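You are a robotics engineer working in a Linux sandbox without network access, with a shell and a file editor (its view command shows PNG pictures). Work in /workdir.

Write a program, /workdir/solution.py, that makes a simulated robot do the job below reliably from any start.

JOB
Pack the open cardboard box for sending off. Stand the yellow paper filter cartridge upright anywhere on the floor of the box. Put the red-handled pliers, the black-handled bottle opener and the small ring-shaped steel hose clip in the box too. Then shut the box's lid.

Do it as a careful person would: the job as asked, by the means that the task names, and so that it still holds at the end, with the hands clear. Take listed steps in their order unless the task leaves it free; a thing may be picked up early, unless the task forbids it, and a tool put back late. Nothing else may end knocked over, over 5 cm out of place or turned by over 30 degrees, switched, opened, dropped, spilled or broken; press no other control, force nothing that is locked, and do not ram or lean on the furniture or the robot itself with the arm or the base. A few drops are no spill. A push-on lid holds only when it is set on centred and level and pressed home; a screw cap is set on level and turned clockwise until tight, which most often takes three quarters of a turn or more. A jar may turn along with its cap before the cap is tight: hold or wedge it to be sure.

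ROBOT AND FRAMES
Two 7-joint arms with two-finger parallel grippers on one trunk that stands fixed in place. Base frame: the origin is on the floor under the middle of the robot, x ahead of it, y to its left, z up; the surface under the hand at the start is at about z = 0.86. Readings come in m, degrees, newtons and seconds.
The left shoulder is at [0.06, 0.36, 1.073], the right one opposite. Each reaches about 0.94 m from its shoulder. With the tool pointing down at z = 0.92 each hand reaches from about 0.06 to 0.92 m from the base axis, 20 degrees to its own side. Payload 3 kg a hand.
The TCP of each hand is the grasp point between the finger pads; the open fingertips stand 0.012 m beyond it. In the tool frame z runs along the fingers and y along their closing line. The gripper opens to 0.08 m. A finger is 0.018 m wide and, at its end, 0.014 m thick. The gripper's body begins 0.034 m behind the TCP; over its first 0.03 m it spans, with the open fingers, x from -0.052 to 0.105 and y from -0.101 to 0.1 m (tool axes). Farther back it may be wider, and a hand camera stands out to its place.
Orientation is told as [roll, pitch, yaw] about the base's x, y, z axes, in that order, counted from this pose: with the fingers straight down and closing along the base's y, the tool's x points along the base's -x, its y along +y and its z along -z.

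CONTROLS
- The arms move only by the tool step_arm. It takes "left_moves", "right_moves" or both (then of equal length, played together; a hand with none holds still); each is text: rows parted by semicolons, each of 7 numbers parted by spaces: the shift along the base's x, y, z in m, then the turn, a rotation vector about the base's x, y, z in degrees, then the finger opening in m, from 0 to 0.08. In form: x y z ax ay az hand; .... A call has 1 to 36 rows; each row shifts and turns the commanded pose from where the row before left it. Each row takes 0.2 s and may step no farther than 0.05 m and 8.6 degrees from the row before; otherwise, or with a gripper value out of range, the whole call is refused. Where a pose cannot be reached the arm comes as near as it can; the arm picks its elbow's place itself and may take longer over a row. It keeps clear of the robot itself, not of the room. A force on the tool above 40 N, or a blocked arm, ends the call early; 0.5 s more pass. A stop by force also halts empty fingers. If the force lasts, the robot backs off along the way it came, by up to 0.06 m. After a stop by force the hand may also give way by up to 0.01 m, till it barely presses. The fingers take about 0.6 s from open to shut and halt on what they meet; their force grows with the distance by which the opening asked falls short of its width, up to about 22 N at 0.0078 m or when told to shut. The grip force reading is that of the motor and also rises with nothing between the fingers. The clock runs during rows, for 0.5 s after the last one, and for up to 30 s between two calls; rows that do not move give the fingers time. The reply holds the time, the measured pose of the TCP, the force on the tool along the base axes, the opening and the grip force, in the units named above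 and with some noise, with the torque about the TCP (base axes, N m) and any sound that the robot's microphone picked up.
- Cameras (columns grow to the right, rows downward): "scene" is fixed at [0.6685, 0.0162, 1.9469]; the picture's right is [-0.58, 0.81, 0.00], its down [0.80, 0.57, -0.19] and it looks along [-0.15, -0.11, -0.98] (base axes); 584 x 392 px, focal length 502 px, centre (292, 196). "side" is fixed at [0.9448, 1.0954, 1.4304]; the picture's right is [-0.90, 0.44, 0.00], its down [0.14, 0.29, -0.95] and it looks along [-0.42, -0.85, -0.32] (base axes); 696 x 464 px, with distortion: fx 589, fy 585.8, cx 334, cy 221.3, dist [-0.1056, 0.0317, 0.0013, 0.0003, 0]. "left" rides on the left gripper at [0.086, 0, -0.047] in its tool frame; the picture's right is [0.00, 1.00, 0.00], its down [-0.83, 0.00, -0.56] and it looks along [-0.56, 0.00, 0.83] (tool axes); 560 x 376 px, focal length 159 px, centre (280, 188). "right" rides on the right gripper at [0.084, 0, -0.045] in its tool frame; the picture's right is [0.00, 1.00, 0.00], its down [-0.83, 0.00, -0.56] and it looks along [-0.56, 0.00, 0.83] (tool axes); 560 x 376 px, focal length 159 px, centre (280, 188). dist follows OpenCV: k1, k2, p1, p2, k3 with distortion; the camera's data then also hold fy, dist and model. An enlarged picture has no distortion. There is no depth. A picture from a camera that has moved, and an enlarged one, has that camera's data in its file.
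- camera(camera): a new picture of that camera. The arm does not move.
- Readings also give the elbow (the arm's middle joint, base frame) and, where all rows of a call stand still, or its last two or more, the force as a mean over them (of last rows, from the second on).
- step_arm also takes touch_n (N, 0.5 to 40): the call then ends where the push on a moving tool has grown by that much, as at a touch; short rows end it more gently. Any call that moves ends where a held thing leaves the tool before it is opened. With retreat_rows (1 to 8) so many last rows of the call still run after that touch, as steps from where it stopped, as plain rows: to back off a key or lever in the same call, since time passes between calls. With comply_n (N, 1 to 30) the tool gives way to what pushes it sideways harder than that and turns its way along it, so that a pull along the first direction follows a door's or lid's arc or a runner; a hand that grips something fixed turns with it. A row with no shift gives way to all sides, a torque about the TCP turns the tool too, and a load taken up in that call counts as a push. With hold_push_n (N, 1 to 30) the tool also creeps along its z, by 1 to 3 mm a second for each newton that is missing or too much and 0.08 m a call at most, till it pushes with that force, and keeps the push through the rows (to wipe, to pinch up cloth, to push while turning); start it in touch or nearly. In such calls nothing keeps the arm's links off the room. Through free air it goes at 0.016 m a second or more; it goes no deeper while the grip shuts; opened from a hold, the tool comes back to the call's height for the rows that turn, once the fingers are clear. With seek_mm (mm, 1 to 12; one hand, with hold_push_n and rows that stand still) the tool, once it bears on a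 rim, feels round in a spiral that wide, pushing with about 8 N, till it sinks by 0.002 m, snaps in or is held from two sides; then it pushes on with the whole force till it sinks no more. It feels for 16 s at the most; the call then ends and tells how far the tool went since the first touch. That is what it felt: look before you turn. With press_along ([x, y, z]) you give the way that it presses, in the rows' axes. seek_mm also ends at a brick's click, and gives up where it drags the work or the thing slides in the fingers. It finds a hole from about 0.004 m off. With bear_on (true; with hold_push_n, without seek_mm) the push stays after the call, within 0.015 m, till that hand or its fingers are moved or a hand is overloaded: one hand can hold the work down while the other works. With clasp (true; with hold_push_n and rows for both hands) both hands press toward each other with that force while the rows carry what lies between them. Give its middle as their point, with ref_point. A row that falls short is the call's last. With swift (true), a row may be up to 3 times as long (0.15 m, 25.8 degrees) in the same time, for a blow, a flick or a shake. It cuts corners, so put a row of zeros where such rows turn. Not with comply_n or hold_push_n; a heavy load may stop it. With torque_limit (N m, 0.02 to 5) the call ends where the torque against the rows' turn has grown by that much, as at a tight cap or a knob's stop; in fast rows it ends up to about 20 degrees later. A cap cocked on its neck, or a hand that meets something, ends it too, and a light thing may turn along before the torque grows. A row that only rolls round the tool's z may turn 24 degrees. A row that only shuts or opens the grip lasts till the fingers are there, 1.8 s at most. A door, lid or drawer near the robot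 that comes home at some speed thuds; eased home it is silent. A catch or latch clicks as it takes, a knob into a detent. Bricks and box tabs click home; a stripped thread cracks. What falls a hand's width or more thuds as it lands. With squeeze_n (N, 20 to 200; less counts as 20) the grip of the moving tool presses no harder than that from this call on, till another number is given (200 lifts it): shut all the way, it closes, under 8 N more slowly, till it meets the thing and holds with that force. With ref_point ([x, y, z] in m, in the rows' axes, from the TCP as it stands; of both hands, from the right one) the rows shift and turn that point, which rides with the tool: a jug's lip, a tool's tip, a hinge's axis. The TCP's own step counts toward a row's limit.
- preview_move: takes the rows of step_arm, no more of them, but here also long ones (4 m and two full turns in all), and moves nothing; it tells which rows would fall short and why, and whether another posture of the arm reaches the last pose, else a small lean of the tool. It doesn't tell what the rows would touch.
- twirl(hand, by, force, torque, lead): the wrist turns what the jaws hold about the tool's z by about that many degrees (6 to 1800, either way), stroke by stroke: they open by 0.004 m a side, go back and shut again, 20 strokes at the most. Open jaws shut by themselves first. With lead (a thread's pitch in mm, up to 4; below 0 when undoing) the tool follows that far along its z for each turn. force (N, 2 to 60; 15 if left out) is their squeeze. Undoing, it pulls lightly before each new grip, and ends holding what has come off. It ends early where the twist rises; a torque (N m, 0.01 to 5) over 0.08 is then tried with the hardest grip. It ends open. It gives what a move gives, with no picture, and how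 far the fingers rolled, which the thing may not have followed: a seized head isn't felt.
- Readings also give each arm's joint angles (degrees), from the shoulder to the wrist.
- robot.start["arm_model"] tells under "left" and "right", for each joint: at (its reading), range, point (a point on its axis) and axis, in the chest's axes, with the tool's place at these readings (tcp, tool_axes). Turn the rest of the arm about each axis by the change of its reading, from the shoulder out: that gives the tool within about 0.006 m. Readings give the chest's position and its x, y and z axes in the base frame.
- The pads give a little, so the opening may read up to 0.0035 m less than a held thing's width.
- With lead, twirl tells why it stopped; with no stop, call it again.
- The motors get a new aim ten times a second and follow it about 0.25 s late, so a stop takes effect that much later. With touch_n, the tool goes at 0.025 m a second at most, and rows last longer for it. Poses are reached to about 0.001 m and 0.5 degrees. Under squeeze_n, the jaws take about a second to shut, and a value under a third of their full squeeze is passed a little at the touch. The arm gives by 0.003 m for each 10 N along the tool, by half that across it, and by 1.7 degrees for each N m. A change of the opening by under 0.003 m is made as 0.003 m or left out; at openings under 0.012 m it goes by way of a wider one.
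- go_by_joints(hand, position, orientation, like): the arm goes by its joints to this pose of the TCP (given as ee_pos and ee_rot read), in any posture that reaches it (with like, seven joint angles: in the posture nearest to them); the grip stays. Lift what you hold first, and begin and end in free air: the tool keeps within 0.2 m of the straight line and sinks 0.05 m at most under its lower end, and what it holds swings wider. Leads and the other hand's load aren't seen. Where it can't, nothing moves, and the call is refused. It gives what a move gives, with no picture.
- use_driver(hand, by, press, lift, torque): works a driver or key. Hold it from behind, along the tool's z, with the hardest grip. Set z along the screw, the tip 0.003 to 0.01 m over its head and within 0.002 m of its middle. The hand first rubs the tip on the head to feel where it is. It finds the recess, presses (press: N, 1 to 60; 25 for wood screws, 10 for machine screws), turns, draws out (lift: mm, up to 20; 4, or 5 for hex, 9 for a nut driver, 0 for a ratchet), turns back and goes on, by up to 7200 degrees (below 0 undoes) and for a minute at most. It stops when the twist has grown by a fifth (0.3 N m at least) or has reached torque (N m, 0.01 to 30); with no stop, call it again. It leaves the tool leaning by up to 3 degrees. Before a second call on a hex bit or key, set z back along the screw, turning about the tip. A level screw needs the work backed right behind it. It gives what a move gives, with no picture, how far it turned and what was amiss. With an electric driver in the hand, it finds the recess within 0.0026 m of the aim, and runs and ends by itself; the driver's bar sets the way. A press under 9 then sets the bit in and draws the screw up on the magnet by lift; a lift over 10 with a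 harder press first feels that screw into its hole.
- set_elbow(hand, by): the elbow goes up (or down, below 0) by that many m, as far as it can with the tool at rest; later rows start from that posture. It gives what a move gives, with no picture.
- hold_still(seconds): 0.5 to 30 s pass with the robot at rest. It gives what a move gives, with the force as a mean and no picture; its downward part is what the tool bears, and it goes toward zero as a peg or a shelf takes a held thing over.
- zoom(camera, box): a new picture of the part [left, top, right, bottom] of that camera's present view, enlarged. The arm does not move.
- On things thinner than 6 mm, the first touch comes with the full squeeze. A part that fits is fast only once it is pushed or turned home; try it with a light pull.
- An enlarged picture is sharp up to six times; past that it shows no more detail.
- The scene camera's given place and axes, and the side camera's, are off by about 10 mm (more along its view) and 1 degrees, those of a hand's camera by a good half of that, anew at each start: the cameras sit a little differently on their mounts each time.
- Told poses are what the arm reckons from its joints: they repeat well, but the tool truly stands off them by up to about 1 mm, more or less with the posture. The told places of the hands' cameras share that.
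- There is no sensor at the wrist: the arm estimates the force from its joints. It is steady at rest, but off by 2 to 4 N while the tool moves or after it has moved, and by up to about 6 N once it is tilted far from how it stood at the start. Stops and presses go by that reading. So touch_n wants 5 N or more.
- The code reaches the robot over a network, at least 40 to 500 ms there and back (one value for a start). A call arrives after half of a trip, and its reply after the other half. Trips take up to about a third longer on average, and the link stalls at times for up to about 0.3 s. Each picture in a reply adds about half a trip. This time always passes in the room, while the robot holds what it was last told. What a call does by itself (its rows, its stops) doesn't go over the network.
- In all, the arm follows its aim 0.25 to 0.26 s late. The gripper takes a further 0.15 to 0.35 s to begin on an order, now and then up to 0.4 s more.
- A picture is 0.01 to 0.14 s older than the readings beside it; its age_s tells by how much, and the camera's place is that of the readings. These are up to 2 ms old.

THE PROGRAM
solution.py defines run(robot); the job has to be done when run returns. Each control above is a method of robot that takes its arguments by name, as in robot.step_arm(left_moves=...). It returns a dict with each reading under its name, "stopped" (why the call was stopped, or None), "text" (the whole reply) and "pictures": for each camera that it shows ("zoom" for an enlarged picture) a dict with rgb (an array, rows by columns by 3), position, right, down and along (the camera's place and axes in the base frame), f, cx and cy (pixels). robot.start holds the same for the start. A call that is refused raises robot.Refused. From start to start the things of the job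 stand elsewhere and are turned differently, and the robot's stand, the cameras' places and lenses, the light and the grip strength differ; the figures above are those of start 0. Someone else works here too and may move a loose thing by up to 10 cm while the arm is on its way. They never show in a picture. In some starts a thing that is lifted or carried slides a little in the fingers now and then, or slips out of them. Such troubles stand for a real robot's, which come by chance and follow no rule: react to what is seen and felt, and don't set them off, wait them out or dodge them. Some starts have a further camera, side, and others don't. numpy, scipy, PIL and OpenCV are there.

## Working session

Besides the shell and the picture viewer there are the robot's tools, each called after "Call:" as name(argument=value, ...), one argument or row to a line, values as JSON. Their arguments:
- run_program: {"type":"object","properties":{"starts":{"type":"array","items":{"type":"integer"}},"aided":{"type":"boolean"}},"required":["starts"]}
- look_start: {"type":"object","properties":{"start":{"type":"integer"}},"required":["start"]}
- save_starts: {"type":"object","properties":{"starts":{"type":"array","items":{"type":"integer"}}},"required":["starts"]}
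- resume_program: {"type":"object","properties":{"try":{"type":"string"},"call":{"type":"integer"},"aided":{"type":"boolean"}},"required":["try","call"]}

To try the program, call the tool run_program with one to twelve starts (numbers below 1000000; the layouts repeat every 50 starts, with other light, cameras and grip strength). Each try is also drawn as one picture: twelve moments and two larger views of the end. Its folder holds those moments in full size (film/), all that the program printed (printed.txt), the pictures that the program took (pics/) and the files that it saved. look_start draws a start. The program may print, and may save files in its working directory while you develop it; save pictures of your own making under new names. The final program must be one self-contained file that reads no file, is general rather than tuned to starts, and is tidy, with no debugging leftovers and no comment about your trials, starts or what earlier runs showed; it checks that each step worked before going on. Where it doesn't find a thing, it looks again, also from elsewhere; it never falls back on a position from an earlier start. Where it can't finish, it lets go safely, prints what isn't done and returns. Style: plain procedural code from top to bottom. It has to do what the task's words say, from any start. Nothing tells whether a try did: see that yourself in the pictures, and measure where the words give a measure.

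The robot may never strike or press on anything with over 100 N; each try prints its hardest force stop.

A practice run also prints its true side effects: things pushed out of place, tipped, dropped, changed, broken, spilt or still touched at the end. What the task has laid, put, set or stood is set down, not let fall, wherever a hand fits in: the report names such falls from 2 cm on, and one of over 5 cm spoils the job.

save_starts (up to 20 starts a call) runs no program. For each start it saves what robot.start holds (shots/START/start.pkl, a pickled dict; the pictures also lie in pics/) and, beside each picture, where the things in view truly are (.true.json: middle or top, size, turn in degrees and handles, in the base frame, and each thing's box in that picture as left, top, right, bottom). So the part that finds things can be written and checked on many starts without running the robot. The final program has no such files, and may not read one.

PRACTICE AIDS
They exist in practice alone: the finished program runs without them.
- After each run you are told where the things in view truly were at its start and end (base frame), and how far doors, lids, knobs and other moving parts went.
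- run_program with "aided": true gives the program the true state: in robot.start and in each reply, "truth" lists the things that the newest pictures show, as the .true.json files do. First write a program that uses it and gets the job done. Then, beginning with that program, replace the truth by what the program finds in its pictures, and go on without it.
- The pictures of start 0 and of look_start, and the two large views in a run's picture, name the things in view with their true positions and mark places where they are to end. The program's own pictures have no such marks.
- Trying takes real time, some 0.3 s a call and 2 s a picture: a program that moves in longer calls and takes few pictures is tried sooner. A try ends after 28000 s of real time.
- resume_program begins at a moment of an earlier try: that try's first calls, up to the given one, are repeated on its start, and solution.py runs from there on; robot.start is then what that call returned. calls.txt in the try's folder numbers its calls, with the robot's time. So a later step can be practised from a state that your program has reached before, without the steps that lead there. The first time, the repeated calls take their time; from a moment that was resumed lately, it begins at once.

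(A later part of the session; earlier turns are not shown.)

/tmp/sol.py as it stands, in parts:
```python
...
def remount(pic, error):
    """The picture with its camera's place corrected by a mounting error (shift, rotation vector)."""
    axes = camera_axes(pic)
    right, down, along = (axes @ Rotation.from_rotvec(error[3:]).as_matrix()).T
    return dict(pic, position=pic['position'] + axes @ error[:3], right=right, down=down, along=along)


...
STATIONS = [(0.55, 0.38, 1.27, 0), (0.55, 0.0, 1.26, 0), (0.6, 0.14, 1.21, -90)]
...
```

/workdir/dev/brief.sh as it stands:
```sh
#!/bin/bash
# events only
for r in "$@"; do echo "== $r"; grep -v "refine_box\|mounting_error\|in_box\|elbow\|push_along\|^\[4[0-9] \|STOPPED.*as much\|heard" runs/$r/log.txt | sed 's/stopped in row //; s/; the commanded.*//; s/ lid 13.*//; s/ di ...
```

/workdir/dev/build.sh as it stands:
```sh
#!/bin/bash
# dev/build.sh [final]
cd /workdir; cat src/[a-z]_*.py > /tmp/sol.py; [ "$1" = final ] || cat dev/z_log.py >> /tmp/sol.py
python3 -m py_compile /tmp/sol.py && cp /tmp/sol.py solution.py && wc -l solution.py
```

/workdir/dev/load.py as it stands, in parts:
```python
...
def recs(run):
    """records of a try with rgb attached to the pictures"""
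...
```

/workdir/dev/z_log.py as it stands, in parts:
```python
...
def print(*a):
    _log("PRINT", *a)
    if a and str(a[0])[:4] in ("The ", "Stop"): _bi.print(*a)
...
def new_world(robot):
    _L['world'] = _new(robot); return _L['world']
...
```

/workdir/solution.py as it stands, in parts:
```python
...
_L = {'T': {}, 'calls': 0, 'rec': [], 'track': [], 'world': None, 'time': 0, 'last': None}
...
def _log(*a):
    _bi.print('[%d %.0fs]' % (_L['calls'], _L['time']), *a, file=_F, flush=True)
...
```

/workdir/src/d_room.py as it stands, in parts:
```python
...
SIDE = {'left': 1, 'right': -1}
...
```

```bash
cd /workdir && dev/build.sh && dev/brief.sh 015_start7 | tail -40; cat dev/load.py; sed -n '205,225p' runs/015_start7/calls.txt | cut -c1-150
```

```text
1793 solution.py
== 015_start7
[55 105s] close_look filter 0.95 err [-0.4  1.3] 0 tilt 0
[58 108s] close_look filter 0.96 err [-0.4  1.5] 0 tilt 0
[58 108s] approach filter right True cost 0.3 lean 0 open 0.078
[67 126s] STOPPED 7 (right hand): the held thing left the tool
[67 126s]   held filter off [   5   -7 -173] yaw 0 tilt 0 op 0.0355 F 0.1 z 1.079
[67 126s] PRINT the filter slipped out of the fingers
[70 130s] on_bench filter 0.00 err [1.6 1.1] 0 tilt 0
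[85 150s] close_look pliers 0.92 err [0.3 0.4] 0 tilt 1
[88 154s] close_look pliers 0.91 err [ 0.4 -0.2] 0 tilt 1
[88 154s] approach pliers left False cost 3.0 lean 0 open 0.080
[104 178s] release f[-53  27  25]/-104/t0
[109 191s] close_look pliers 0.91 err [0.4 1.2] -0 tilt 1
[112 194s] close_look pliers 0.91 err [0.8 1.4] -0 tilt 1
[112 194s] approach pliers right True cost 1.5 lean 0 open 0.080
[131 224s] release f[-53  27  25]/-104/t0 p[ 8 -9  8]/-148/t1
[146 246s] close_look opener 0.82 err [-0.5  0.6] -1 tilt 0
[149 249s] close_look opener 0.80 err [-0.8  0.8] -2 tilt 0
[149 249s] approach opener left False cost 3.1 lean 0 open 0.055
[165 273s] release f[-53  27  25]/-104/t0 p[ 8 -9  8]/-148/t1
[171 289s] close_look opener 0.78 err [-1.3 -0.4] -1 tilt 0
[174 292s] close_look opener 0.78 err [-1.3 -0. ] -1 tilt 0
[174 292s] approach opener right True cost 1.6 lean 0 open 0.055
[181 308s]   held opener off [-4  0  0] yaw 0 tilt 6 op 0.0191 F 20.8 z 1.119
[183 311s]   held opener off [-4  0  0] yaw 0 tilt 6 op 0.019 F 20.7 z 0.995
[186 313s]   held opener off [-4  0  0] yaw 0 tilt 6 op 0.019 F 21.5 z 0.967
[188 316s]   held opener off [-4  0  0] yaw 1 tilt 6 op 0.019 F 20.9 z 0.909
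[190 318s]   held opener off [-4  0  0] yaw 1 tilt 6 op 0.019 F 20.3 z 0.895
[193 322s] release f[-53  27  25]/-104/t0 p[ 8 -9  8]/-147/t1 o[ 44 -29  18]/-157/t58
[208 345s] close_look clip 0.83 err [-0.2 -0.8] 10 tilt 0
[211 349s] close_look clip 0.73 err [-0.7 -0.8] 9 tilt 0
[211 349s] approach clip left False cost 2.0 lean 0 open 0.079
[216 357s] STOPPED 5 (left hand): the held thing left the tool
[216 357s]   held clip off [ 44  34 -57] yaw 0 tilt 91 op 0.0304 F 0.0 z 0.945
[216 357s] PRINT the clip slipped out of the fingers
[221 361s] on_bench clip 0.26 err [113.    3.4] -87 tilt 91
[276 462s] PRINT The box is packed and shut.
[278 468s] END f[-53  28  25]/-104/t0 p[ 7 -8  8]/-147/t1 o[ 44 -28  18]/-158/t58 lid -0.0 flap 100.0 front -0.0 real 789
import pickle,time,sys,glob,json
for f in sorted(glob.glob('/workdir/src/[a-g]_*.py')): exec(open(f).read())
np.set_printoptions(precision=1,suppress=True,linewidth=170)
NM={'new filter element':'filter','pliers':'pliers','bottle opener':'opener','hose clip':'clip'}
def mine(n,t):
    off={'pliers':[0,.008,0],'clip':[.0005,.0055,0]}.get(n,[0,0,0])
    return np.array(t['centre'])+turn(Z,t['yaw'])@off, t['yaw']-(90 if n=='clip' else 0)
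def rep(n,t,f):
    if not f or 'at' not in f: return 'none'
    c,y=mine(n,t); return '%.2f %s %.0f%s'%(f['score'],(f['at']-c)[:2]*1000,wrap(f['yaw']-y)*(n!='filter'),' L' if n=='filter' and f['lying'] else '')
def data9(s):
    cal=pickle.load(open('/workdir/dev/cal.pkl','rb'))
    D=pickle.load(open(f'/workdir/runs/009_start{s}/data.pkl','rb'))
    V=[(h,remount(p,cal[s,h]),[remount(q,cal[s,h]) for q in z]) for h,p,z in D['views']]
    H=[(NM[m],t,remount(zs[0],cal[s,'left']),P) for m,t,w,zs,(P,R) in D['hover']]
    return D['truth'],V,H
def recs(run):
    """records of a try with rgb attached to the pictures"""
    D=pickle.load(open(f'/workdir/runs/{run}/rec.pkl','rb'))
    files=[f for f in sorted(glob.glob(f'/workdir/runs/{run}/pics/*.png'),key=lambda f:int(f.split('/')[-1].split('_')[0])) if '/000_' not in f]
    looks=[r for r in D['rec'] if r['fn']=='look']
    assert len(files)==len(looks),(len(files),len(looks))
    F={r['call']:f for r,f in zip(looks,files)}
    G=dict.fromkeys(('left','right'),np.ones(3))
    def fill(x):
        if isinstance(x,dict) and 'call' in x and 'along' in x: return balanced(dict(x,rgb=cv2.imread(F[x['call']])[...,::-1].copy(),file=F[x['call']]),G[x['hand']])
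        if isinstance(x,list): return [fill(y) for y in x]
        return x
    G.update(D.get('gains') or {h:grey_gains([fill(r['out']) for r in looks if r['out']['hand']==h and r['out']['f']<170][:2]) for h in G}) if run[:3]!='012' else G.update({h:grey_gains([fill(r['out']) for r in [r for r in looks if r['out']['hand']==h and r['out']['f']<170][:2]]) for h in G})
    D['fill']=fill; D['G']=G
    return D
def tbox(T):
    f=T['cardboard box floor']; return dict(x=f['top'][0],y=f['top'][1],yaw=f['yaw'],lid=T['cardboard box lid']['now'],flap=T['cardboard box tuck flap']['now'])
205 340.6 s zoom
206 341.3 s preview_move
207 344.7 s step_arm
208 345.0 s zoom
209 346.8 s preview_move
210 349.0 s step_arm
211 349.3 s zoom
212 351.0 s preview_move
213 353.1 s step_arm
214 355.4 s step_arm
215 355.7 s preview_move
216 357.4 s step_arm
217 357.7 s preview_move
218 358.6 s step_arm
219 358.9 s preview_move
220 361.1 s step_arm
221 361.4 s zoom
222 363.4 s preview_move
223 367.2 s step_arm
224 367.5 s preview_move
225 371.1 s step_arm
```

```bash
cd /workdir && ls shots | tr '\n' ' '; cat > dev/mkworld.py <<'EOF'
# dev/mkworld.py RUN START CALL : world state for a resumed try
exec(open('/workdir/dev/load.py').read())
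run,start,call=sys.argv[1],int(sys.argv[2]),int(sys.argv[3])
D=recs(run)
class R: pass
r=R(); r.start=pickle.load(open(f'/workdir/shots/{start}/start.pkl','rb'))
w=new_world(r); w['mounting']=D['mounting']; w['gains']=D['gains']
looks=[x for x in D['rec'] if x['fn']=='look']
for h in SIDE:
    mine_=[x['out'] for x in looks if x['out']['hand']==h][:15]
    for k,st in enumerate(STATIONS):
        w['first views'][h,st]=[remount(D['fill'](p),w['mounting'][h]) for p in mine_[5*k:5*k+5]]
last=[x for x in D['rec'] if x['call']<=call][-1]
w['box']=last['box']; w['things']=last['things']
print(last['fn'],last['call'],w['box'],w['things'])
del w['robot'],w['readings']
pickle.dump(w,open('/workdir/dev/world.pkl','wb'))
EOF
python3 dev/mkworld.py 015_start7 7 216; ls -la dev/world.pkl
```

```text
0 1 10 11 12 13 14 15 16 17 18 19 2 20 21 22 23 24 25 26 27 28 29 3 4 5 6 7 8 9 close_look 211 {'x': np.float64(0.5961195065691048), 'y': np.float64(-0.26740499638743864), 'yaw': np.float64(355.7867374615681), 'lid': np.float64(129.77456327445594), 'flap': np.float64(59.16441138907561), 'score': np.float64(0.9518950437317785)} {'clip': {'name': 'clip', 'at': array([0.7, 0.2, 0.9]), 'yaw': np.float64(25.13400265474837), 'lying': True, 'score': 0.8252335708285341, 'spread': 0}, 'filter': {'name': 'filter', 'at': array([ 0.5, -0.2,  0.9]), 'yaw': np.float64(0.0), 'lying': False, 'score': 0.9996580600012726, 'spread': 0}, 'pliers': {'name': 'pliers', 'at': array([ 0.6, -0.3,  0.9]), 'yaw': np.float64(-151.10959448184036), 'lying': True, 'score': 0.8908843620586526, 'spread': 0}, 'opener': {'name': 'opener', 'at': array([ 0.6, -0.3,  0.9]), 'yaw': np.float64(-163.60570790789995), 'lying': True, 'score': 0.6564319255709052, 'spread': 0}}
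-rw-r--r-- 1 agent agent 20289707 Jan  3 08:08 dev/world.pkl
```

```bash
cd /workdir && cat > dev/z_resume.py <<'EOF'


# ================= development overlay: resume with a stored world
def _resumed(robot):
    w = _pk.load(open('/workdir/dev/world.pkl', 'rb'))
    w.update(robot=robot, readings=robot.start); _L['world'] = w
    w['out'] = {'left'}; w['asked']['left'] = 0.036; w['side'] = -1
    w['last seen']['clip'] = w['things'].pop('clip')
    _log('last seen', w['last seen']['clip']['at'])
    return w
new_world = _resumed
def survey(world): pass
def choose_side(world): return -1
EOF
dev/build.sh && cat dev/z_resume.py >> solution.py && cp solution.py /tmp/resume_sol.py
```

```text
1793 solution.py
```

Call:
resume_program(
  try="015_start7",
  call=216,
  aided=true,
)

```text
start 7: the program ran to its end; ended at 678 s after 174 calls; force stops 0; side effects: none; picture: runs/016_start7/film.png
truly, at the start (base frame, m): new filter element middle [0.546, 0.138, 0.885], turned -108.0 degrees; cardboard box top [0.597, -0.27, 0.862], turned -4.0 degrees; pliers middle [0.49, 0.357, 0.868], turned 108.0 degrees; bottle opener middle [0.592, 0.383, 0.872], turned 84.0 degrees; hose clip middle [0.657, 0.187, 0.866], turned 105.0 degrees; cardboard box lid middle [0.605, -0.154, 0.977], turned to 130.1 degrees (shut 0.0, open 170.0); cardboard box tuck flap middle [0.607, -0.115, 1.048], turned to 59.0 degrees (shut 0.0, open 100.0); cardboard box front flap middle [0.592, -0.343, 0.89], turned to 0.0 degrees (shut 0.0, open 88.0); cardboard box middle [0.597, -0.27, 0.891], turned -4.0 degrees; breaker bar head middle [0.776, 0.211, 0.866], turned to -0.0 degrees (shut 0.0, open 90.0); breaker bar middle [0.775, 0.146, 0.867], turned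 89.0 degrees; long extension bar middle [0.785, 0.154, 0.866], turned -174.0 degrees; medium extension bar middle [0.795, 0.175, 0.866], turned 163.0 degrees; ratchet middle [0.804, 0.169, 0.871], turned -89.0 degrees; ratchet reversing dial middle [0.811, 0.124, 0.875], turned to 25.0 degrees (shut -25.0, open 25.0); socket tin middle [0.798, 0.15, 0.869], turned -90.0 degrees
truly, at the end (base frame, m): new filter element middle [0.546, -0.238, 0.887], turned -108.0 degrees; cardboard box top [0.597, -0.27, 0.862], turned -4.0 degrees; pliers middle [0.6, -0.272, 0.87], turned -151.0 degrees; bottle opener middle [0.639, -0.301, 0.88], turned -161.0 degrees; hose clip middle [0.622, -0.262, 0.88], turned 138.0 degrees; cardboard box lid middle [0.597, -0.268, 0.924], turned to -0.0 degrees (shut 0.0, open 170.0)
truly, parts that move: cardboard box lid turns from 0 (shut) to 170 (open) degrees: 130.1 at the start, -0 to 130.2 on the way, -0 at the end; cardboard box tuck flap turns from 0 (shut) to 100 (open) degrees: 59 at the start, 59 to 100 on the way, 100 at the end; cardboard box front flap turns from 0 (shut) to 88 (open) degrees: 0 at the start, 0 to 0 on the way, -0 at the end; breaker bar head turns from 0 (shut) to 90 (open) degrees: -0 at the start, -0 to -0 on the way, -0 at the end; ratchet reversing dial turns from -25 (shut) to 25 (open) degrees: 25 at the start, 25 to 25 on the way, 25 at the end; bit ratchet drive socket turns from 0 (shut) to 360 (open) degrees: 0 at the start, 0 to 0 on the way, 0 at the end; ratchet drive square turns from 0 (shut) to 360 (open) degrees: -0 at the start, -0 to -0 on the way, -0 at the end; socket tin lid turns from 0 (shut) to 129 (open) degrees: 129 at the start, 129 to 129 on the way, 129 at the end
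The box is packed and shut.
```

```bash
cd /workdir && cat runs/016_start7/log.txt | cut -c1-170 | head -70
```

```text
[0 357s] last seen [0.65138369 0.18528726 0.86      ]
[3 360s] on_bench clip 0.26 err [97.4  1.7] 80 tilt 91
[10 365s] fresh_steel [0.7   0.225 0.86 ] 0.68 true [0.699, 0.216, 0.879]
[13 374s] clip_from_above clip 0.80 err [-7.6  3.7] -3 tilt 91 lying False yaw 97
[23 390s] close_look clip 0.80 err [-7.6  3.7] -3 tilt 91
[26 395s] close_look clip 0.80 err [-7.6  3.7] -3 tilt 91
[26 395s] approach clip left direct False cost 2.0 lean 0 open 0.079
[31 404s]   held clip off [ 4  0 12] yaw -0 tilt 91 op 0.0498 F 20.9 z 0.947
[33 408s]   held clip off [ 4  0 12] yaw -0 tilt 91 op 0.0498 F 21.3 z 0.945
[35 410s]   held clip off [ 5  0 12] yaw -0 tilt 91 op 0.0498 F 20.2 z 0.945
[37 413s]   held clip off [ 4  0 12] yaw -0 tilt 91 op 0.0498 F 21.0 z 0.887
[39 415s] STOPPED stopped in row 5 (left hand): the force on the tool changed by as much as was asked; the commanded pose now lies on the row's line, as far along as th
[39 415s]   held clip off [ 4  0 13] yaw -0 tilt 91 op 0.0497 F 20.8 z 0.875
[42 419s] release f[-53  27  25]/-104/t0 p[ 8 -9  8]/-147/t1 o[ 44 -29  18]/-157/t58 lid 130.2 flap 59.0 front None
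[47 436s] close_look clip 1.00 err [-2.3  3. ] 179 tilt 91
[50 441s] close_look clip 1.00 err [-2.3  3. ] 179 tilt 91
[50 441s] approach clip right direct True cost 0.5 lean 0 open 0.079
[55 449s] STOPPED stopped in row 5 (right hand): the held thing left the tool; the commanded pose is now the measured one
[55 449s]   held clip off [ -5   4 -53] yaw 0 tilt 91 op 0.0396 F 0.0 z 0.941
[55 449s] PRINT the clip slipped out of the fingers
[62 461s] on_bench clip 0.21 err [-5.6 17.2] 177 tilt 91
[69 466s] fresh_steel [0.51  0.204 0.86 ] 0.73 true [0.507, 0.21, 0.879]
[72 475s] clip_from_above clip 0.86 err [-0.8  5.7] 0 tilt 91 lying False yaw 120
[77 492s] close_look clip 0.86 err [-0.8  5.7] 0 tilt 91
[80 497s] close_look clip 0.86 err [-0.8  5.7] 0 tilt 91
[80 497s] approach clip right direct True cost 0.5 lean 0 open 0.079
[85 505s] STOPPED stopped in row 5 (right hand): the held thing left the tool; the commanded pose is now the measured one
[85 505s]   held clip off [ 31   3 -63] yaw -0 tilt 175 op 0.0397 F 0.1 z 0.936
[85 505s] PRINT the clip slipped out of the fingers
[92 517s] on_bench clip 0.83 err [5.6 7.5] 178 tilt 175
[97 538s] close_look clip 0.88 err [5.2 7.4] 179 tilt 175
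[100 543s] close_look clip 0.80 err [5.3 7.1] 179 tilt 175
[100 543s] approach clip right direct True cost 0.6 lean 0 open 0.079
[105 551s]   held clip off [-8  4 -2] yaw -0 tilt 175 op 0.0396 F 20.7 z 0.946
[107 560s]   held clip off [-9  4 -1] yaw -0 tilt 176 op 0.0396 F 20.9 z 1.119
[109 566s]   held clip off [-9  4 -1] yaw -0 tilt 176 op 0.0396 F 21.2 z 0.994
[110 566s] refine_box box 0.971 lid 129.8 flap 59 err [-0.9  0.3] -0.3 true lid 130.2 flap 59.0 front -0.0 at 0.597 -0.269 -4.0
[112 568s]   held clip off [-9  3 -1] yaw -0 tilt 176 op 0.0396 F 21.2 z 0.965
[114 572s]   held clip off [-9  4 -2] yaw -0 tilt 176 op 0.0396 F 20.8 z 0.907
[116 574s]   held clip off [-9  4 -1] yaw -0 tilt 176 op 0.0396 F 20.9 z 0.894
[119 577s] release f[-53  27  25]/-104/t0 p[ 8 -9  8]/-147/t1 o[ 44 -29  18]/-157/t58 c[21  5 18]/53/t176 lid 130.2 flap 59.0 front -0.0
[122 580s] refine_box box 0.955 lid 129.8 flap 59 err [-0.6  0.9] -0.2 true lid 130.2 flap 59.0 front -0.0 at 0.597 -0.269 -4.0
[122 580s] in_box filter 1.00 err [-0.2  0.5] 0 tilt 0
[122 580s] in_box pliers 0.81 err [-1.2  0.5] -0 tilt 1
[122 580s] in_box opener 0.66 err [-3.6  0.2] -3 tilt 58
[122 580s] in_box clip 0.94 err [-11.2  -7.8] 180 tilt 176
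[128 592s] refine_box box 0.963 lid 129.4 flap 59 err [-0.7  1. ] 0.0 true lid 130.2 flap 59.0 front -0.0 at 0.597 -0.269 -4.0
[136 606s] push_along None [0.0003 0.1065 1.0662] f[-53  27  25]/-104/t0 p[ 8 -9  8]/-147/t1 o[ 44 -29  18]/-157/t58 c[21  5 18]/52/t176 lid 100.9 flap 59.0 front 0.0
[142 617s] refine_box box 0.964 lid 100.4 flap 64 err [-0.6  1. ] 0.0 true lid 100.9 flap 59.0 front 0.0 at 0.597 -0.269 -4.0
[148 625s] STOPPED stopped in row 11 (right hand): the force on the tool changed by as much as was asked; the commanded pose now lies on the row's line, as far along as 
[150 628s] push_along stopped in row 11 (right hand): the force on the tool change [0.0003 0.0632 1.0745] f[-53  27  25]/-104/t0 p[ 8 -9  8]/-147/t1 o[ 44 -29  18]/-157/t
[156 638s] refine_box box 0.964 lid 102.1 flap 100 err [-1.   0.7] -0.1 true lid 102.6 flap 100.0 front -0.0 at 0.597 -0.269 -4.0
[164 660s] heard: thud
[166 663s] push_along None [ 0.0011 -0.0436  0.9372] f[-53  28  25]/-104/t0 p[ 7 -8  8]/-147/t1 o[ 44 -28  18]/-157/t58 c[21  6 18]/52/t176 lid -0.0 flap 100.0 front -0.0
[172 674s] refine_box box 0.959 lid 0.4 flap 92 err [-1.5  0.8] 0.1 true lid -0.0 flap 100.0 front -0.0 at 0.597 -0.27 -4.0
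[172 674s] PRINT The box is packed and shut.
[174 678s] END f[-53  28  25]/-104/t0 p[ 7 -8  8]/-147/t1 o[ 44 -28  18]/-157/t58 c[21  6 18]/52/t176 lid -0.0 flap 100.0 front -0.0 real 535
```

```bash
cd /workdir && dev/build.sh && cp -r src dev/src_017 && grep -c thud runs/01[45]*/log.txt
```

```text
1793 solution.py
runs/014_start10/log.txt:1
runs/014_start11/log.txt:1
runs/014_start2/log.txt:1
runs/014_start6/log.txt:1
runs/014_start7/log.txt:1
runs/014_start9/log.txt:1
runs/015_start12/log.txt:1
runs/015_start13/log.txt:1
runs/015_start14/log.txt:1
runs/015_start15/log.txt:1
runs/015_start16/log.txt:1
runs/015_start17/log.txt:1
runs/015_start18/log.txt:1
runs/015_start7/log.txt:2
```

Call:
run_program(
  starts=[12,18,16,19,20,21,22,23,24,25],
  aided=true,
)

```text
start 12: the program ran to its end; ended at 569 s after 323 calls; force stops 0; side effects: none; picture: runs/017_start12/film.png
truly, at the start (base frame, m): new filter element middle [0.447, 0.176, 0.885], turned 180.0 degrees; cardboard box top [0.628, -0.067, 0.862], turned 89.0 degrees; pliers middle [0.503, 0.406, 0.868], turned -103.0 degrees; bottle opener middle [0.632, 0.132, 0.872], turned -48.0 degrees; hose clip middle [0.484, -0.005, 0.866], turned 138.0 degrees; cardboard box lid middle [0.512, -0.066, 0.977], turned to 130.1 degrees (shut 0.0, open 170.0); cardboard box tuck flap middle [0.473, -0.067, 1.048], turned to 59.0 degrees (shut 0.0, open 100.0); cardboard box middle [0.628, -0.067, 0.891], turned 89.0 degrees; cardboard box front flap middle [0.701, -0.068, 0.89], turned to 0.0 degrees (shut 0.0, open 88.0)
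truly, at the end (base frame, m): new filter element middle [0.605, -0.004, 0.887], turned 38.0 degrees; cardboard box top [0.628, -0.067, 0.862], turned 89.0 degrees; pliers middle [0.644, -0.068, 0.87], turned 61.0 degrees; bottle opener middle [0.66, -0.103, 0.876], turned 69.0 degrees; hose clip middle [0.617, -0.08, 0.882], turned 38.0 degrees; cardboard box lid middle [0.626, -0.067, 0.924], turned to -0.0 degrees (shut 0.0, open 170.0)
truly, parts that move: cardboard box lid turns from 0 (shut) to 170 (open) degrees: 130.1 at the start, -0 to 130.4 on the way, -0 at the end; cardboard box tuck flap turns from 0 (shut) to 100 (open) degrees: 59 at the start, 59 to 100 on the way, 100 at the end; cardboard box front flap turns from 0 (shut) to 88 (open) degrees: 0 at the start, 0 to 0 on the way, -0 at the end; ratchet drive square turns from 0 (shut) to 360 (open) degrees: -0 at the start, -0 to -0 on the way, -0 at the end; breaker bar head turns from 0 (shut) to 90 (open) degrees: -0 at the start, -0 to -0 on the way, -0 at the end; bit ratchet drive socket turns from 0 (shut) to 360 (open) degrees: 0 at the start, 0 to 0 on the way, 0 at the end
The box is packed and shut.

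start 18: the program ran to its end; ended at 544 s after 264 calls; force stops 0; side effects: none; picture: runs/017_start18/film.png
truly, at the start (base frame, m): new filter element middle [0.52, 0.115, 0.885], turned 103.0 degrees; cardboard box top [0.587, -0.125, 0.862], turned 36.0 degrees; pliers middle [0.587, 0.322, 0.868], turned 12.0 degrees; bottle opener middle [0.714, 0.226, 0.872], turned -13.0 degrees; hose clip middle [0.586, 0.047, 0.866], turned 74.0 degrees; cardboard box lid middle [0.518, -0.031, 0.977], turned to 130.1 degrees (shut 0.0, open 170.0); cardboard box tuck flap middle [0.494, -0.001, 1.048], turned to 59.0 degrees (shut 0.0, open 100.0); cardboard box front flap middle [0.63, -0.184, 0.89], turned to 0.0 degrees (shut 0.0, open 88.0); cardboard box middle [0.587, -0.125, 0.891], turned 36.0 degrees; parts tray middle [0.8, 0.385, 0.87], turned -94.0 degrees; breaker bar head middle [0.826, 0.161, 0.866], turned to -0.0 degrees (shut 0.0, open 90.0)
truly, at the end (base frame, m): new filter element middle [0.526, -0.141, 0.887], turned -54.0 degrees; cardboard box top [0.587, -0.125, 0.862], turned 36.0 degrees; pliers middle [0.586, -0.127, 0.87], turned -112.0 degrees; bottle opener middle [0.632, -0.13, 0.876], turned -122.0 degrees; hose clip middle [0.651, -0.127, 0.882], turned 49.0 degrees; cardboard box lid middle [0.586, -0.124, 0.924], turned to -0.0 degrees (shut 0.0, open 170.0)
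truly, parts that move: cardboard box lid turns from 0 (shut) to 170 (open) degrees: 130.1 at the start, -0 to 130.9 on the way, -0 at the end; cardboard box tuck flap turns from 0 (shut) to 100 (open) degrees: 59 at the start, 59 to 100 on the way, 100 at the end; cardboard box front flap turns from 0 (shut) to 88 (open) degrees: 0 at the start, 0 to 0 on the way, -0 at the end; breaker bar head turns from 0 (shut) to 90 (open) degrees: -0 at the start, -0 to -0 on the way, -0 at the end; ratchet drive square turns from 0 (shut) to 360 (open) degrees: -0 at the start, -0 to -0 on the way, -0 at the end; ratchet reversing dial turns from -25 (shut) to 25 (open) degrees: 25 at the start, 25 to 25 on the way, 25 at the end; bit ratchet drive socket turns from 0 (shut) to 360 (open) degrees: 0 at the start, 0 to 0 on the way, 0 at the end
The box is packed and shut.

start 16: the program ran to its end; ended at 605 s after 416 calls; force stops 0; side effects: none; picture: runs/017_start16/film.png
truly, at the start (base frame, m): new filter element middle [0.5, 0.074, 0.885], turned -133.0 degrees; cardboard box top [0.594, -0.331, 0.862], turned -88.0 degrees; pliers middle [0.537, 0.408, 0.868], turned 154.0 degrees; bottle opener middle [0.612, 0.245, 0.872], turned 36.0 degrees; hose clip middle [0.668, -0.136, 0.866], turned -22.0 degrees; cardboard box lid middle [0.71, -0.327, 0.977], turned to 130.1 degrees (shut 0.0, open 170.0); cardboard box front flap middle [0.521, -0.334, 0.89], turned to 0.0 degrees (shut 0.0, open 88.0); cardboard box tuck flap middle [0.749, -0.324, 1.048], turned to 59.0 degrees (shut 0.0, open 100.0); cardboard box middle [0.594, -0.331, 0.891], turned -88.0 degrees; breaker bar middle [0.775, 0.096, 0.867], turned 89.0 degrees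; long extension bar middle [0.785, 0.104, 0.866], turned -174.0 degrees
truly, at the end (base frame, m): new filter element middle [0.587, -0.257, 0.887], turned -180.0 degrees; cardboard box top [0.593, -0.35, 0.862], turned -90.0 degrees; pliers middle [0.537, 0.408, 0.868], turned 154.0 degrees; bottle opener middle [0.612, 0.245, 0.872], turned 36.0 degrees; hose clip middle [0.668, -0.136, 0.866], turned -22.0 degrees; cardboard box lid middle [0.714, -0.35, 0.973], turned to 135.2 degrees (shut 0.0, open 170.0); cardboard box front flap middle [0.52, -0.351, 0.89], turned to -0.0 degrees (shut 0.0, open 88.0)
truly, parts that move: cardboard box lid turns from 0 (shut) to 170 (open) degrees: 130.1 at the start, 130.1 to 135.2 on the way, 135.2 at the end; cardboard box front flap turns from 0 (shut) to 88 (open) degrees: 0 at the start, 0 to 0 on the way, -0 at the end; cardboard box tuck flap turns from 0 (shut) to 100 (open) degrees: 59 at the start, 59 to 59.2 on the way, 59.2 at the end; breaker bar head turns from 0 (shut) to 90 (open) degrees: -0 at the start, -0 to -0 on the way, -0 at the end; ratchet drive square turns from 0 (shut) to 360 (open) degrees: -0 at the start, -0 to -0 on the way, -0 at the end; bit ratchet drive socket turns from 0 (shut) to 360 (open) degrees: 0 at the start, 0 to 0 on the way, 0 at the end
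Stopped: the box is not as it was last seen. Not packed: filter, pliers, opener, clip. The lid is not shut.

start 19: the program ran to its end; ended at 606 s after 318 calls; force stops 0; side effects: none; picture: runs/017_start19/film.png
truly, at the start (base frame, m): new filter element middle [0.495, 0.107, 0.885], turned -151.0 degrees; cardboard box top [0.493, -0.203, 0.862], turned 88.0 degrees; pliers middle [0.428, 0.427, 0.868], turned -57.0 degrees; bottle opener middle [0.602, 0.295, 0.872], turned 92.0 degrees; hose clip middle [0.608, 0.061, 0.866], turned -16.0 degrees; cardboard box lid middle [0.377, -0.199, 0.977], turned to 130.1 degrees (shut 0.0, open 170.0); cardboard box tuck flap middle [0.338, -0.199, 1.048], turned to 59.0 degrees (shut 0.0, open 100.0); cardboard box front flap middle [0.566, -0.206, 0.89], turned to 0.0 degrees (shut 0.0, open 88.0); breaker bar middle [0.725, 0.146, 0.867], turned 89.0 degrees; breaker bar head middle [0.726, 0.211, 0.866], turned to -0.0 degrees (shut 0.0, open 90.0); long extension bar middle [0.735, 0.154, 0.866], turned -174.0 degrees; ratchet drive square middle [0.746, 0.123, 0.87], turned to -0.0 degrees (shut 0.0, open 360.0); medium extension bar middle [0.745, 0.175, 0.866], turned 163.0 degrees; ratchet middle [0.754, 0.169, 0.871], turned -89.0 degrees; short extension bar middle [0.743, 0.093, 0.867], turned 4.0 degrees; socket tin middle [0.748, 0.15, 0.869], turned -90.0 degrees
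truly, at the end (base frame, m): new filter element middle [0.468, -0.265, 0.887], turned 155.0 degrees; cardboard box top [0.492, -0.203, 0.862], turned 88.0 degrees; pliers middle [0.496, -0.206, 0.87], turned -60.0 degrees; bottle opener middle [0.532, -0.171, 0.88], turned -83.0 degrees; hose clip middle [0.48, -0.178, 0.877], turned 63.0 degrees; cardboard box lid middle [0.49, -0.203, 0.924], turned to -0.0 degrees (shut 0.0, open 170.0)
truly, parts that move: cardboard box lid turns from 0 (shut) to 170 (open) degrees: 130.1 at the start, -0 to 131.4 on the way, -0 at the end; cardboard box tuck flap turns from 0 (shut) to 100 (open) degrees: 59 at the start, 59 to 100 on the way, 100 at the end; cardboard box front flap turns from 0 (shut) to 88 (open) degrees: 0 at the start, 0 to 0 on the way, -0 at the end; breaker bar head turns from 0 (shut) to 90 (open) degrees: -0 at the start, -0 to -0 on the way, -0 at the end; ratchet drive square turns from 0 (shut) to 360 (open) degrees: -0 at the start, -0 to -0 on the way, -0 at the end; bit ratchet drive socket turns from 0 (shut) to 360 (open) degrees: 0 at the start, 0 to 0 on the way, 0 at the end
The box is packed and shut.

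start 20: the program ran to its end; ended at 553 s after 315 calls; force stops 0; side effects: pliers was dropped, not set down; pliers was let fall 11 cm into its place; picture: runs/017_start20/film.png
truly, at the start (base frame, m): new filter element middle [0.445, 0.124, 0.885], turned -150.0 degrees; cardboard box top [0.583, -0.252, 0.862], turned -139.0 degrees; pliers middle [0.502, 0.398, 0.868], turned -119.0 degrees; bottle opener middle [0.558, 0.216, 0.872], turned -111.0 degrees; hose clip middle [0.517, -0.018, 0.866], turned 160.0 degrees; cardboard box lid middle [0.66, -0.339, 0.977], turned to 130.1 degrees (shut 0.0, open 170.0); cardboard box tuck flap middle [0.687, -0.367, 1.048], turned to 59.0 degrees (shut 0.0, open 100.0); cardboard box front flap middle [0.534, -0.197, 0.89], turned to 0.0 degrees (shut 0.0, open 88.0); cardboard box middle [0.583, -0.252, 0.891], turned -139.0 degrees
truly, at the end (base frame, m): new filter element middle [0.645, -0.227, 0.887], turned 65.0 degrees; cardboard box top [0.584, -0.253, 0.862], turned -139.0 degrees; pliers middle [0.581, -0.228, 0.87], turned 49.0 degrees; bottle opener middle [0.545, -0.258, 0.874], turned 46.0 degrees; hose clip middle [0.582, -0.291, 0.875], turned 27.0 degrees; cardboard box lid middle [0.585, -0.255, 0.924], turned to -0.0 degrees (shut 0.0, open 170.0)
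truly, parts that move: cardboard box lid turns from 0 (shut) to 170 (open) degrees: 130.1 at the start, -0 to 130.2 on the way, -0 at the end; cardboard box tuck flap turns from 0 (shut) to 100 (open) degrees: 59 at the start, 59 to 100 on the way, 100 at the end; cardboard box front flap turns from 0 (shut) to 88 (open) degrees: 0 at the start, 0 to 0.1 on the way, 0.1 at the end; ratchet drive square turns from 0 (shut) to 360 (open) degrees: -0 at the start, -0 to -0 on the way, -0 at the end; breaker bar head turns from 0 (shut) to 90 (open) degrees: -0 at the start, -0 to -0 on the way, -0 at the end; bit ratchet drive socket turns from 0 (shut) to 360 (open) degrees: 0 at the start, 0 to 0 on the way, 0 at the end
The box is packed and shut.

start 21: the program ran to its end; ended at 426 s after 232 calls; force stops 0; side effects: none; picture: runs/017_start21/film.png
truly, at the start (base frame, m): new filter element middle [0.63, 0.223, 0.885], turned 95.0 degrees; cardboard box top [0.616, -0.126, 0.862], turned 159.0 degrees; pliers middle [0.59, 0.452, 0.868], turned -37.0 degrees; bottle opener middle [0.701, 0.28, 0.872], turned 86.0 degrees; hose clip middle [0.641, 0.027, 0.866], turned -22.0 degrees; cardboard box lid middle [0.575, -0.235, 0.977], turned to 130.1 degrees (shut 0.0, open 170.0); cardboard box tuck flap middle [0.563, -0.272, 1.048], turned to 59.0 degrees (shut 0.0, open 100.0); cardboard box middle [0.616, -0.126, 0.891], turned 159.0 degrees; cardboard box front flap middle [0.642, -0.058, 0.89], turned to 0.0 degrees (shut 0.0, open 88.0)
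truly, at the end (base frame, m): new filter element middle [0.667, -0.172, 0.887], turned -17.0 degrees; cardboard box top [0.616, -0.126, 0.862], turned 159.0 degrees; pliers middle [0.628, -0.125, 0.87], turned 14.0 degrees; bottle opener middle [0.584, -0.086, 0.876], turned -1.0 degrees; hose clip middle [0.584, -0.132, 0.882], turned -19.0 degrees; cardboard box lid middle [0.615, -0.128, 0.924], turned to -0.0 degrees (shut 0.0, open 170.0)
truly, parts that move: cardboard box lid turns from 0 (shut) to 170 (open) degrees: 130.1 at the start, -0 to 130.2 on the way, -0 at the end; cardboard box tuck flap turns from 0 (shut) to 100 (open) degrees: 59 at the start, 59 to 100 on the way, 100 at the end; cardboard box front flap turns from 0 (shut) to 88 (open) degrees: 0 at the start, 0 to 0 on the way, 0 at the end; breaker bar head turns from 0 (shut) to 90 (open) degrees: -0 at the start, -0 to -0 on the way, -0 at the end; ratchet drive square turns from 0 (shut) to 360 (open) degrees: -0 at the start, -0 to -0 on the way, -0 at the end; bit ratchet drive socket turns from 0 (shut) to 360 (open) degrees: 0 at the start, 0 to 0 on the way, 0 at the end
The box is packed and shut.

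start 22: the program ran to its end; ended at 1097 s after 702 calls; force stops 0; side effects: pliers was dropped, not set down; pliers was let fall 15 cm into its place; picture: runs/017_start22/film.png
truly, at the start (base frame, m): new filter element middle [0.674, 0.208, 0.885], turned 47.0 degrees; cardboard box top [0.568, -0.282, 0.862], turned 75.0 degrees; pliers middle [0.56, 0.098, 0.868], turned 180.0 degrees; bottle opener middle [0.61, 0.352, 0.872], turned 45.0 degrees; hose clip middle [0.674, -0.012, 0.866], turned 50.0 degrees; cardboard box lid middle [0.456, -0.252, 0.977], turned to 130.1 degrees (shut 0.0, open 170.0); cardboard box tuck flap middle [0.418, -0.243, 1.048], turned to 59.0 degrees (shut 0.0, open 100.0); cardboard box middle [0.568, -0.282, 0.891], turned 75.0 degrees; cardboard box front flap middle [0.639, -0.301, 0.89], turned to 0.0 degrees (shut 0.0, open 88.0); parts tray middle [0.75, 0.335, 0.87], turned -94.0 degrees
truly, at the end (base frame, m): new filter element middle [0.508, -0.345, 0.887], turned -133.0 degrees; cardboard box top [0.567, -0.283, 0.862], turned 75.0 degrees; pliers middle [0.55, -0.31, 0.875], turned -82.0 degrees; bottle opener middle [0.597, -0.253, 0.869], turned -88.0 degrees; hose clip middle [0.58, -0.268, 0.878], turned -14.0 degrees; cardboard box lid middle [0.454, -0.253, 0.976], turned to 131.0 degrees (shut 0.0, open 170.0); cardboard box tuck flap middle [0.415, -0.244, 1.046], turned to 59.0 degrees (shut 0.0, open 100.0)
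truly, parts that move: cardboard box lid turns from 0 (shut) to 170 (open) degrees: 130.1 at the start, 130.1 to 131 on the way, 131 at the end; cardboard box tuck flap turns from 0 (shut) to 100 (open) degrees: 59 at the start, 59 to 59 on the way, 59 at the end; cardboard box front flap turns from 0 (shut) to 88 (open) degrees: 0 at the start, 0 to 0.4 on the way, 0.4 at the end; breaker bar head turns from 0 (shut) to 90 (open) degrees: -0 at the start, -0 to -0 on the way, -0 at the end; ratchet drive square turns from 0 (shut) to 360 (open) degrees: -0 at the start, -0 to -0 on the way, 0 at the end; bit ratchet drive socket turns from 0 (shut) to 360 (open) degrees: 0 at the start, 0 to 0 on the way, 0 at the end; ratchet reversing dial turns from -25 (shut) to 25 (open) degrees: 25 at the start, 25 to 25 on the way, 25 at the end; socket tin lid turns from 0 (shut) to 129 (open) degrees: 128.5 at the start, 127.5 to 128.5 on the way, 127.5 at the end
Stopped: the clip was not found. Not packed: clip. The lid is not shut.

start 23: the program ran to its end; ended at 496 s after 312 calls; force stops 0; side effects: none; picture: runs/017_start23/film.png
truly, at the start (base frame, m): new filter element middle [0.529, -0.086, 0.885], turned -36.0 degrees; cardboard box top [0.556, -0.255, 0.862], turned 161.0 degrees; pliers middle [0.55, 0.12, 0.868], turned -102.0 degrees; bottle opener middle [0.575, 0.357, 0.872], turned -12.0 degrees; hose clip middle [0.614, -0.083, 0.866], turned 74.0 degrees; cardboard box lid middle [0.518, -0.365, 0.977], turned to 130.1 degrees (shut 0.0, open 170.0); cardboard box tuck flap middle [0.506, -0.402, 1.048], turned to 59.0 degrees (shut 0.0, open 100.0); cardboard box middle [0.556, -0.255, 0.891], turned 161.0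 degrees; cardboard box front flap middle [0.58, -0.186, 0.89], turned to 0.0 degrees (shut 0.0, open 88.0)
truly, at the end (base frame, m): new filter element middle [0.489, -0.256, 0.887], turned -61.0 degrees; cardboard box top [0.555, -0.255, 0.862], turned 161.0 degrees; pliers middle [0.563, -0.242, 0.87], turned 129.0 degrees; bottle opener middle [0.601, -0.245, 0.872], turned 142.0 degrees; hose clip middle [0.567, -0.268, 0.882], turned 130.0 degrees; cardboard box lid middle [0.554, -0.257, 0.924], turned to -0.0 degrees (shut 0.0, open 170.0)
truly, parts that move: cardboard box lid turns from 0 (shut) to 170 (open) degrees: 130.1 at the start, -0 to 131 on the way, -0 at the end; cardboard box tuck flap turns from 0 (shut) to 100 (open) degrees: 59 at the start, 59 to 100 on the way, 100 at the end; cardboard box front flap turns from 0 (shut) to 88 (open) degrees: 0 at the start, 0 to 0 on the way, 0 at the end; breaker bar head turns from 0 (shut) to 90 (open) degrees: -0 at the start, -0 to -0 on the way, -0 at the end; ratchet drive square turns from 0 (shut) to 360 (open) degrees: -0 at the start, -0 to -0 on the way, -0 at the end; bit ratchet drive socket turns from 0 (shut) to 360 (open) degrees: 0 at the start, 0 to 0 on the way, 0 at the end; torque tester spindle turns from 0 (shut) to 12 (open) degrees: 0 at the start, 0 to 0 on the way, 0 at the end
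The box is packed and shut.

start 24: the program ran to its end; ended at 366 s after 216 calls; force stops 0; side effects: none; picture: runs/017_start24/film.png
truly, at the start (base frame, m): new filter element middle [0.599, 0.048, 0.885], turned -179.0 degrees; cardboard box top [0.571, -0.213, 0.862], turned -113.0 degrees; pliers middle [0.497, 0.173, 0.868], turned 151.0 degrees; bottle opener middle [0.653, 0.287, 0.872], turned 89.0 degrees; hose clip middle [0.503, -0.019, 0.866], turned -6.0 degrees; cardboard box lid middle [0.678, -0.258, 0.977], turned to 130.1 degrees (shut 0.0, open 170.0); cardboard box tuck flap middle [0.715, -0.271, 1.048], turned to 59.0 degrees (shut 0.0, open 100.0); cardboard box front flap middle [0.504, -0.185, 0.89], turned to 0.0 degrees (shut 0.0, open 88.0); cardboard box middle [0.571, -0.213, 0.891], turned -113.0 degrees
truly, at the end (base frame, m): new filter element middle [0.614, -0.166, 0.887], turned 74.0 degrees; cardboard box top [0.571, -0.213, 0.862], turned -113.0 degrees; pliers middle [0.57, -0.21, 0.87], turned 99.0 degrees; bottle opener middle [0.529, -0.239, 0.876], turned 89.0 degrees; hose clip middle [0.571, -0.242, 0.882], turned -95.0 degrees; cardboard box lid middle [0.573, -0.214, 0.924], turned to -0.0 degrees (shut 0.0, open 170.0)
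truly, parts that move: cardboard box lid turns from 0 (shut) to 170 (open) degrees: 130.1 at the start, -0 to 130.2 on the way, -0 at the end; cardboard box tuck flap turns from 0 (shut) to 100 (open) degrees: 59 at the start, 59 to 100 on the way, 100 at the end; cardboard box front flap turns from 0 (shut) to 88 (open) degrees: 0 at the start, 0 to 0 on the way, -0 at the end; breaker bar head turns from 0 (shut) to 90 (open) degrees: -0 at the start, -0 to -0 on the way, -0 at the end; ratchet drive square turns from 0 (shut) to 360 (open) degrees: -0 at the start, -0 to -0 on the way, -0 at the end; bit ratchet drive socket turns from 0 (shut) to 360 (open) degrees: 0 at the start, 0 to 0 on the way, 0 at the end
The box is packed and shut.

start 25: the program ran to its end; ended at 648 s after 380 calls; force stops 0; side effects: none; picture: runs/017_start25/film.png
truly, at the start (base frame, m): new filter element middle [0.666, 0.091, 0.885], turned -17.0 degrees; cardboard box top [0.678, -0.109, 0.862], turned -163.0 degrees; pliers middle [0.509, 0.319, 0.868], turned 99.0 degrees; bottle opener middle [0.666, 0.322, 0.872], turned 71.0 degrees; hose clip middle [0.742, 0.133, 0.866], turned 169.0 degrees; cardboard box lid middle [0.713, -0.22, 0.977], turned to 130.1 degrees (shut 0.0, open 170.0); cardboard box tuck flap middle [0.726, -0.257, 1.048], turned to 59.0 degrees (shut 0.0, open 100.0); cardboard box middle [0.678, -0.109, 0.891], turned -163.0 degrees; breaker bar head middle [0.826, 0.161, 0.866], turned to -0.0 degrees (shut 0.0, open 90.0)
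truly, at the end (base frame, m): new filter element middle [0.744, -0.112, 0.887], turned -32.0 degrees; cardboard box top [0.678, -0.109, 0.862], turned -163.0 degrees; pliers middle [0.677, -0.108, 0.87], turned 49.0 degrees; bottle opener middle [0.629, -0.094, 0.876], turned 40.0 degrees; hose clip middle [0.645, -0.119, 0.879], turned -178.0 degrees; cardboard box lid middle [0.679, -0.111, 0.924], turned to -0.0 degrees (shut 0.0, open 170.0)
truly, parts that move: cardboard box lid turns from 0 (shut) to 170 (open) degrees: 130.1 at the start, -0 to 130.6 on the way, -0 at the end; cardboard box tuck flap turns from 0 (shut) to 100 (open) degrees: 59 at the start, 59 to 100 on the way, 100 at the end; breaker bar head turns from 0 (shut) to 90 (open) degrees: -0 at the start, -0 to -0 on the way, -0 at the end; cardboard box front flap turns from 0 (shut) to 88 (open) degrees: 0 at the start, 0 to 0 on the way, -0 at the end; ratchet reversing dial turns from -25 (shut) to 25 (open) degrees: 25 at the start, 25 to 25 on the way, 25 at the end; ratchet drive square turns from 0 (shut) to 360 (open) degrees: -0 at the start, -0 to -0 on the way, -0 at the end; bit ratchet drive socket turns from 0 (shut) to 360 (open) degrees: 0 at the start, 0 to 0 on the way, 0 at the end
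The box is packed and shut.
```

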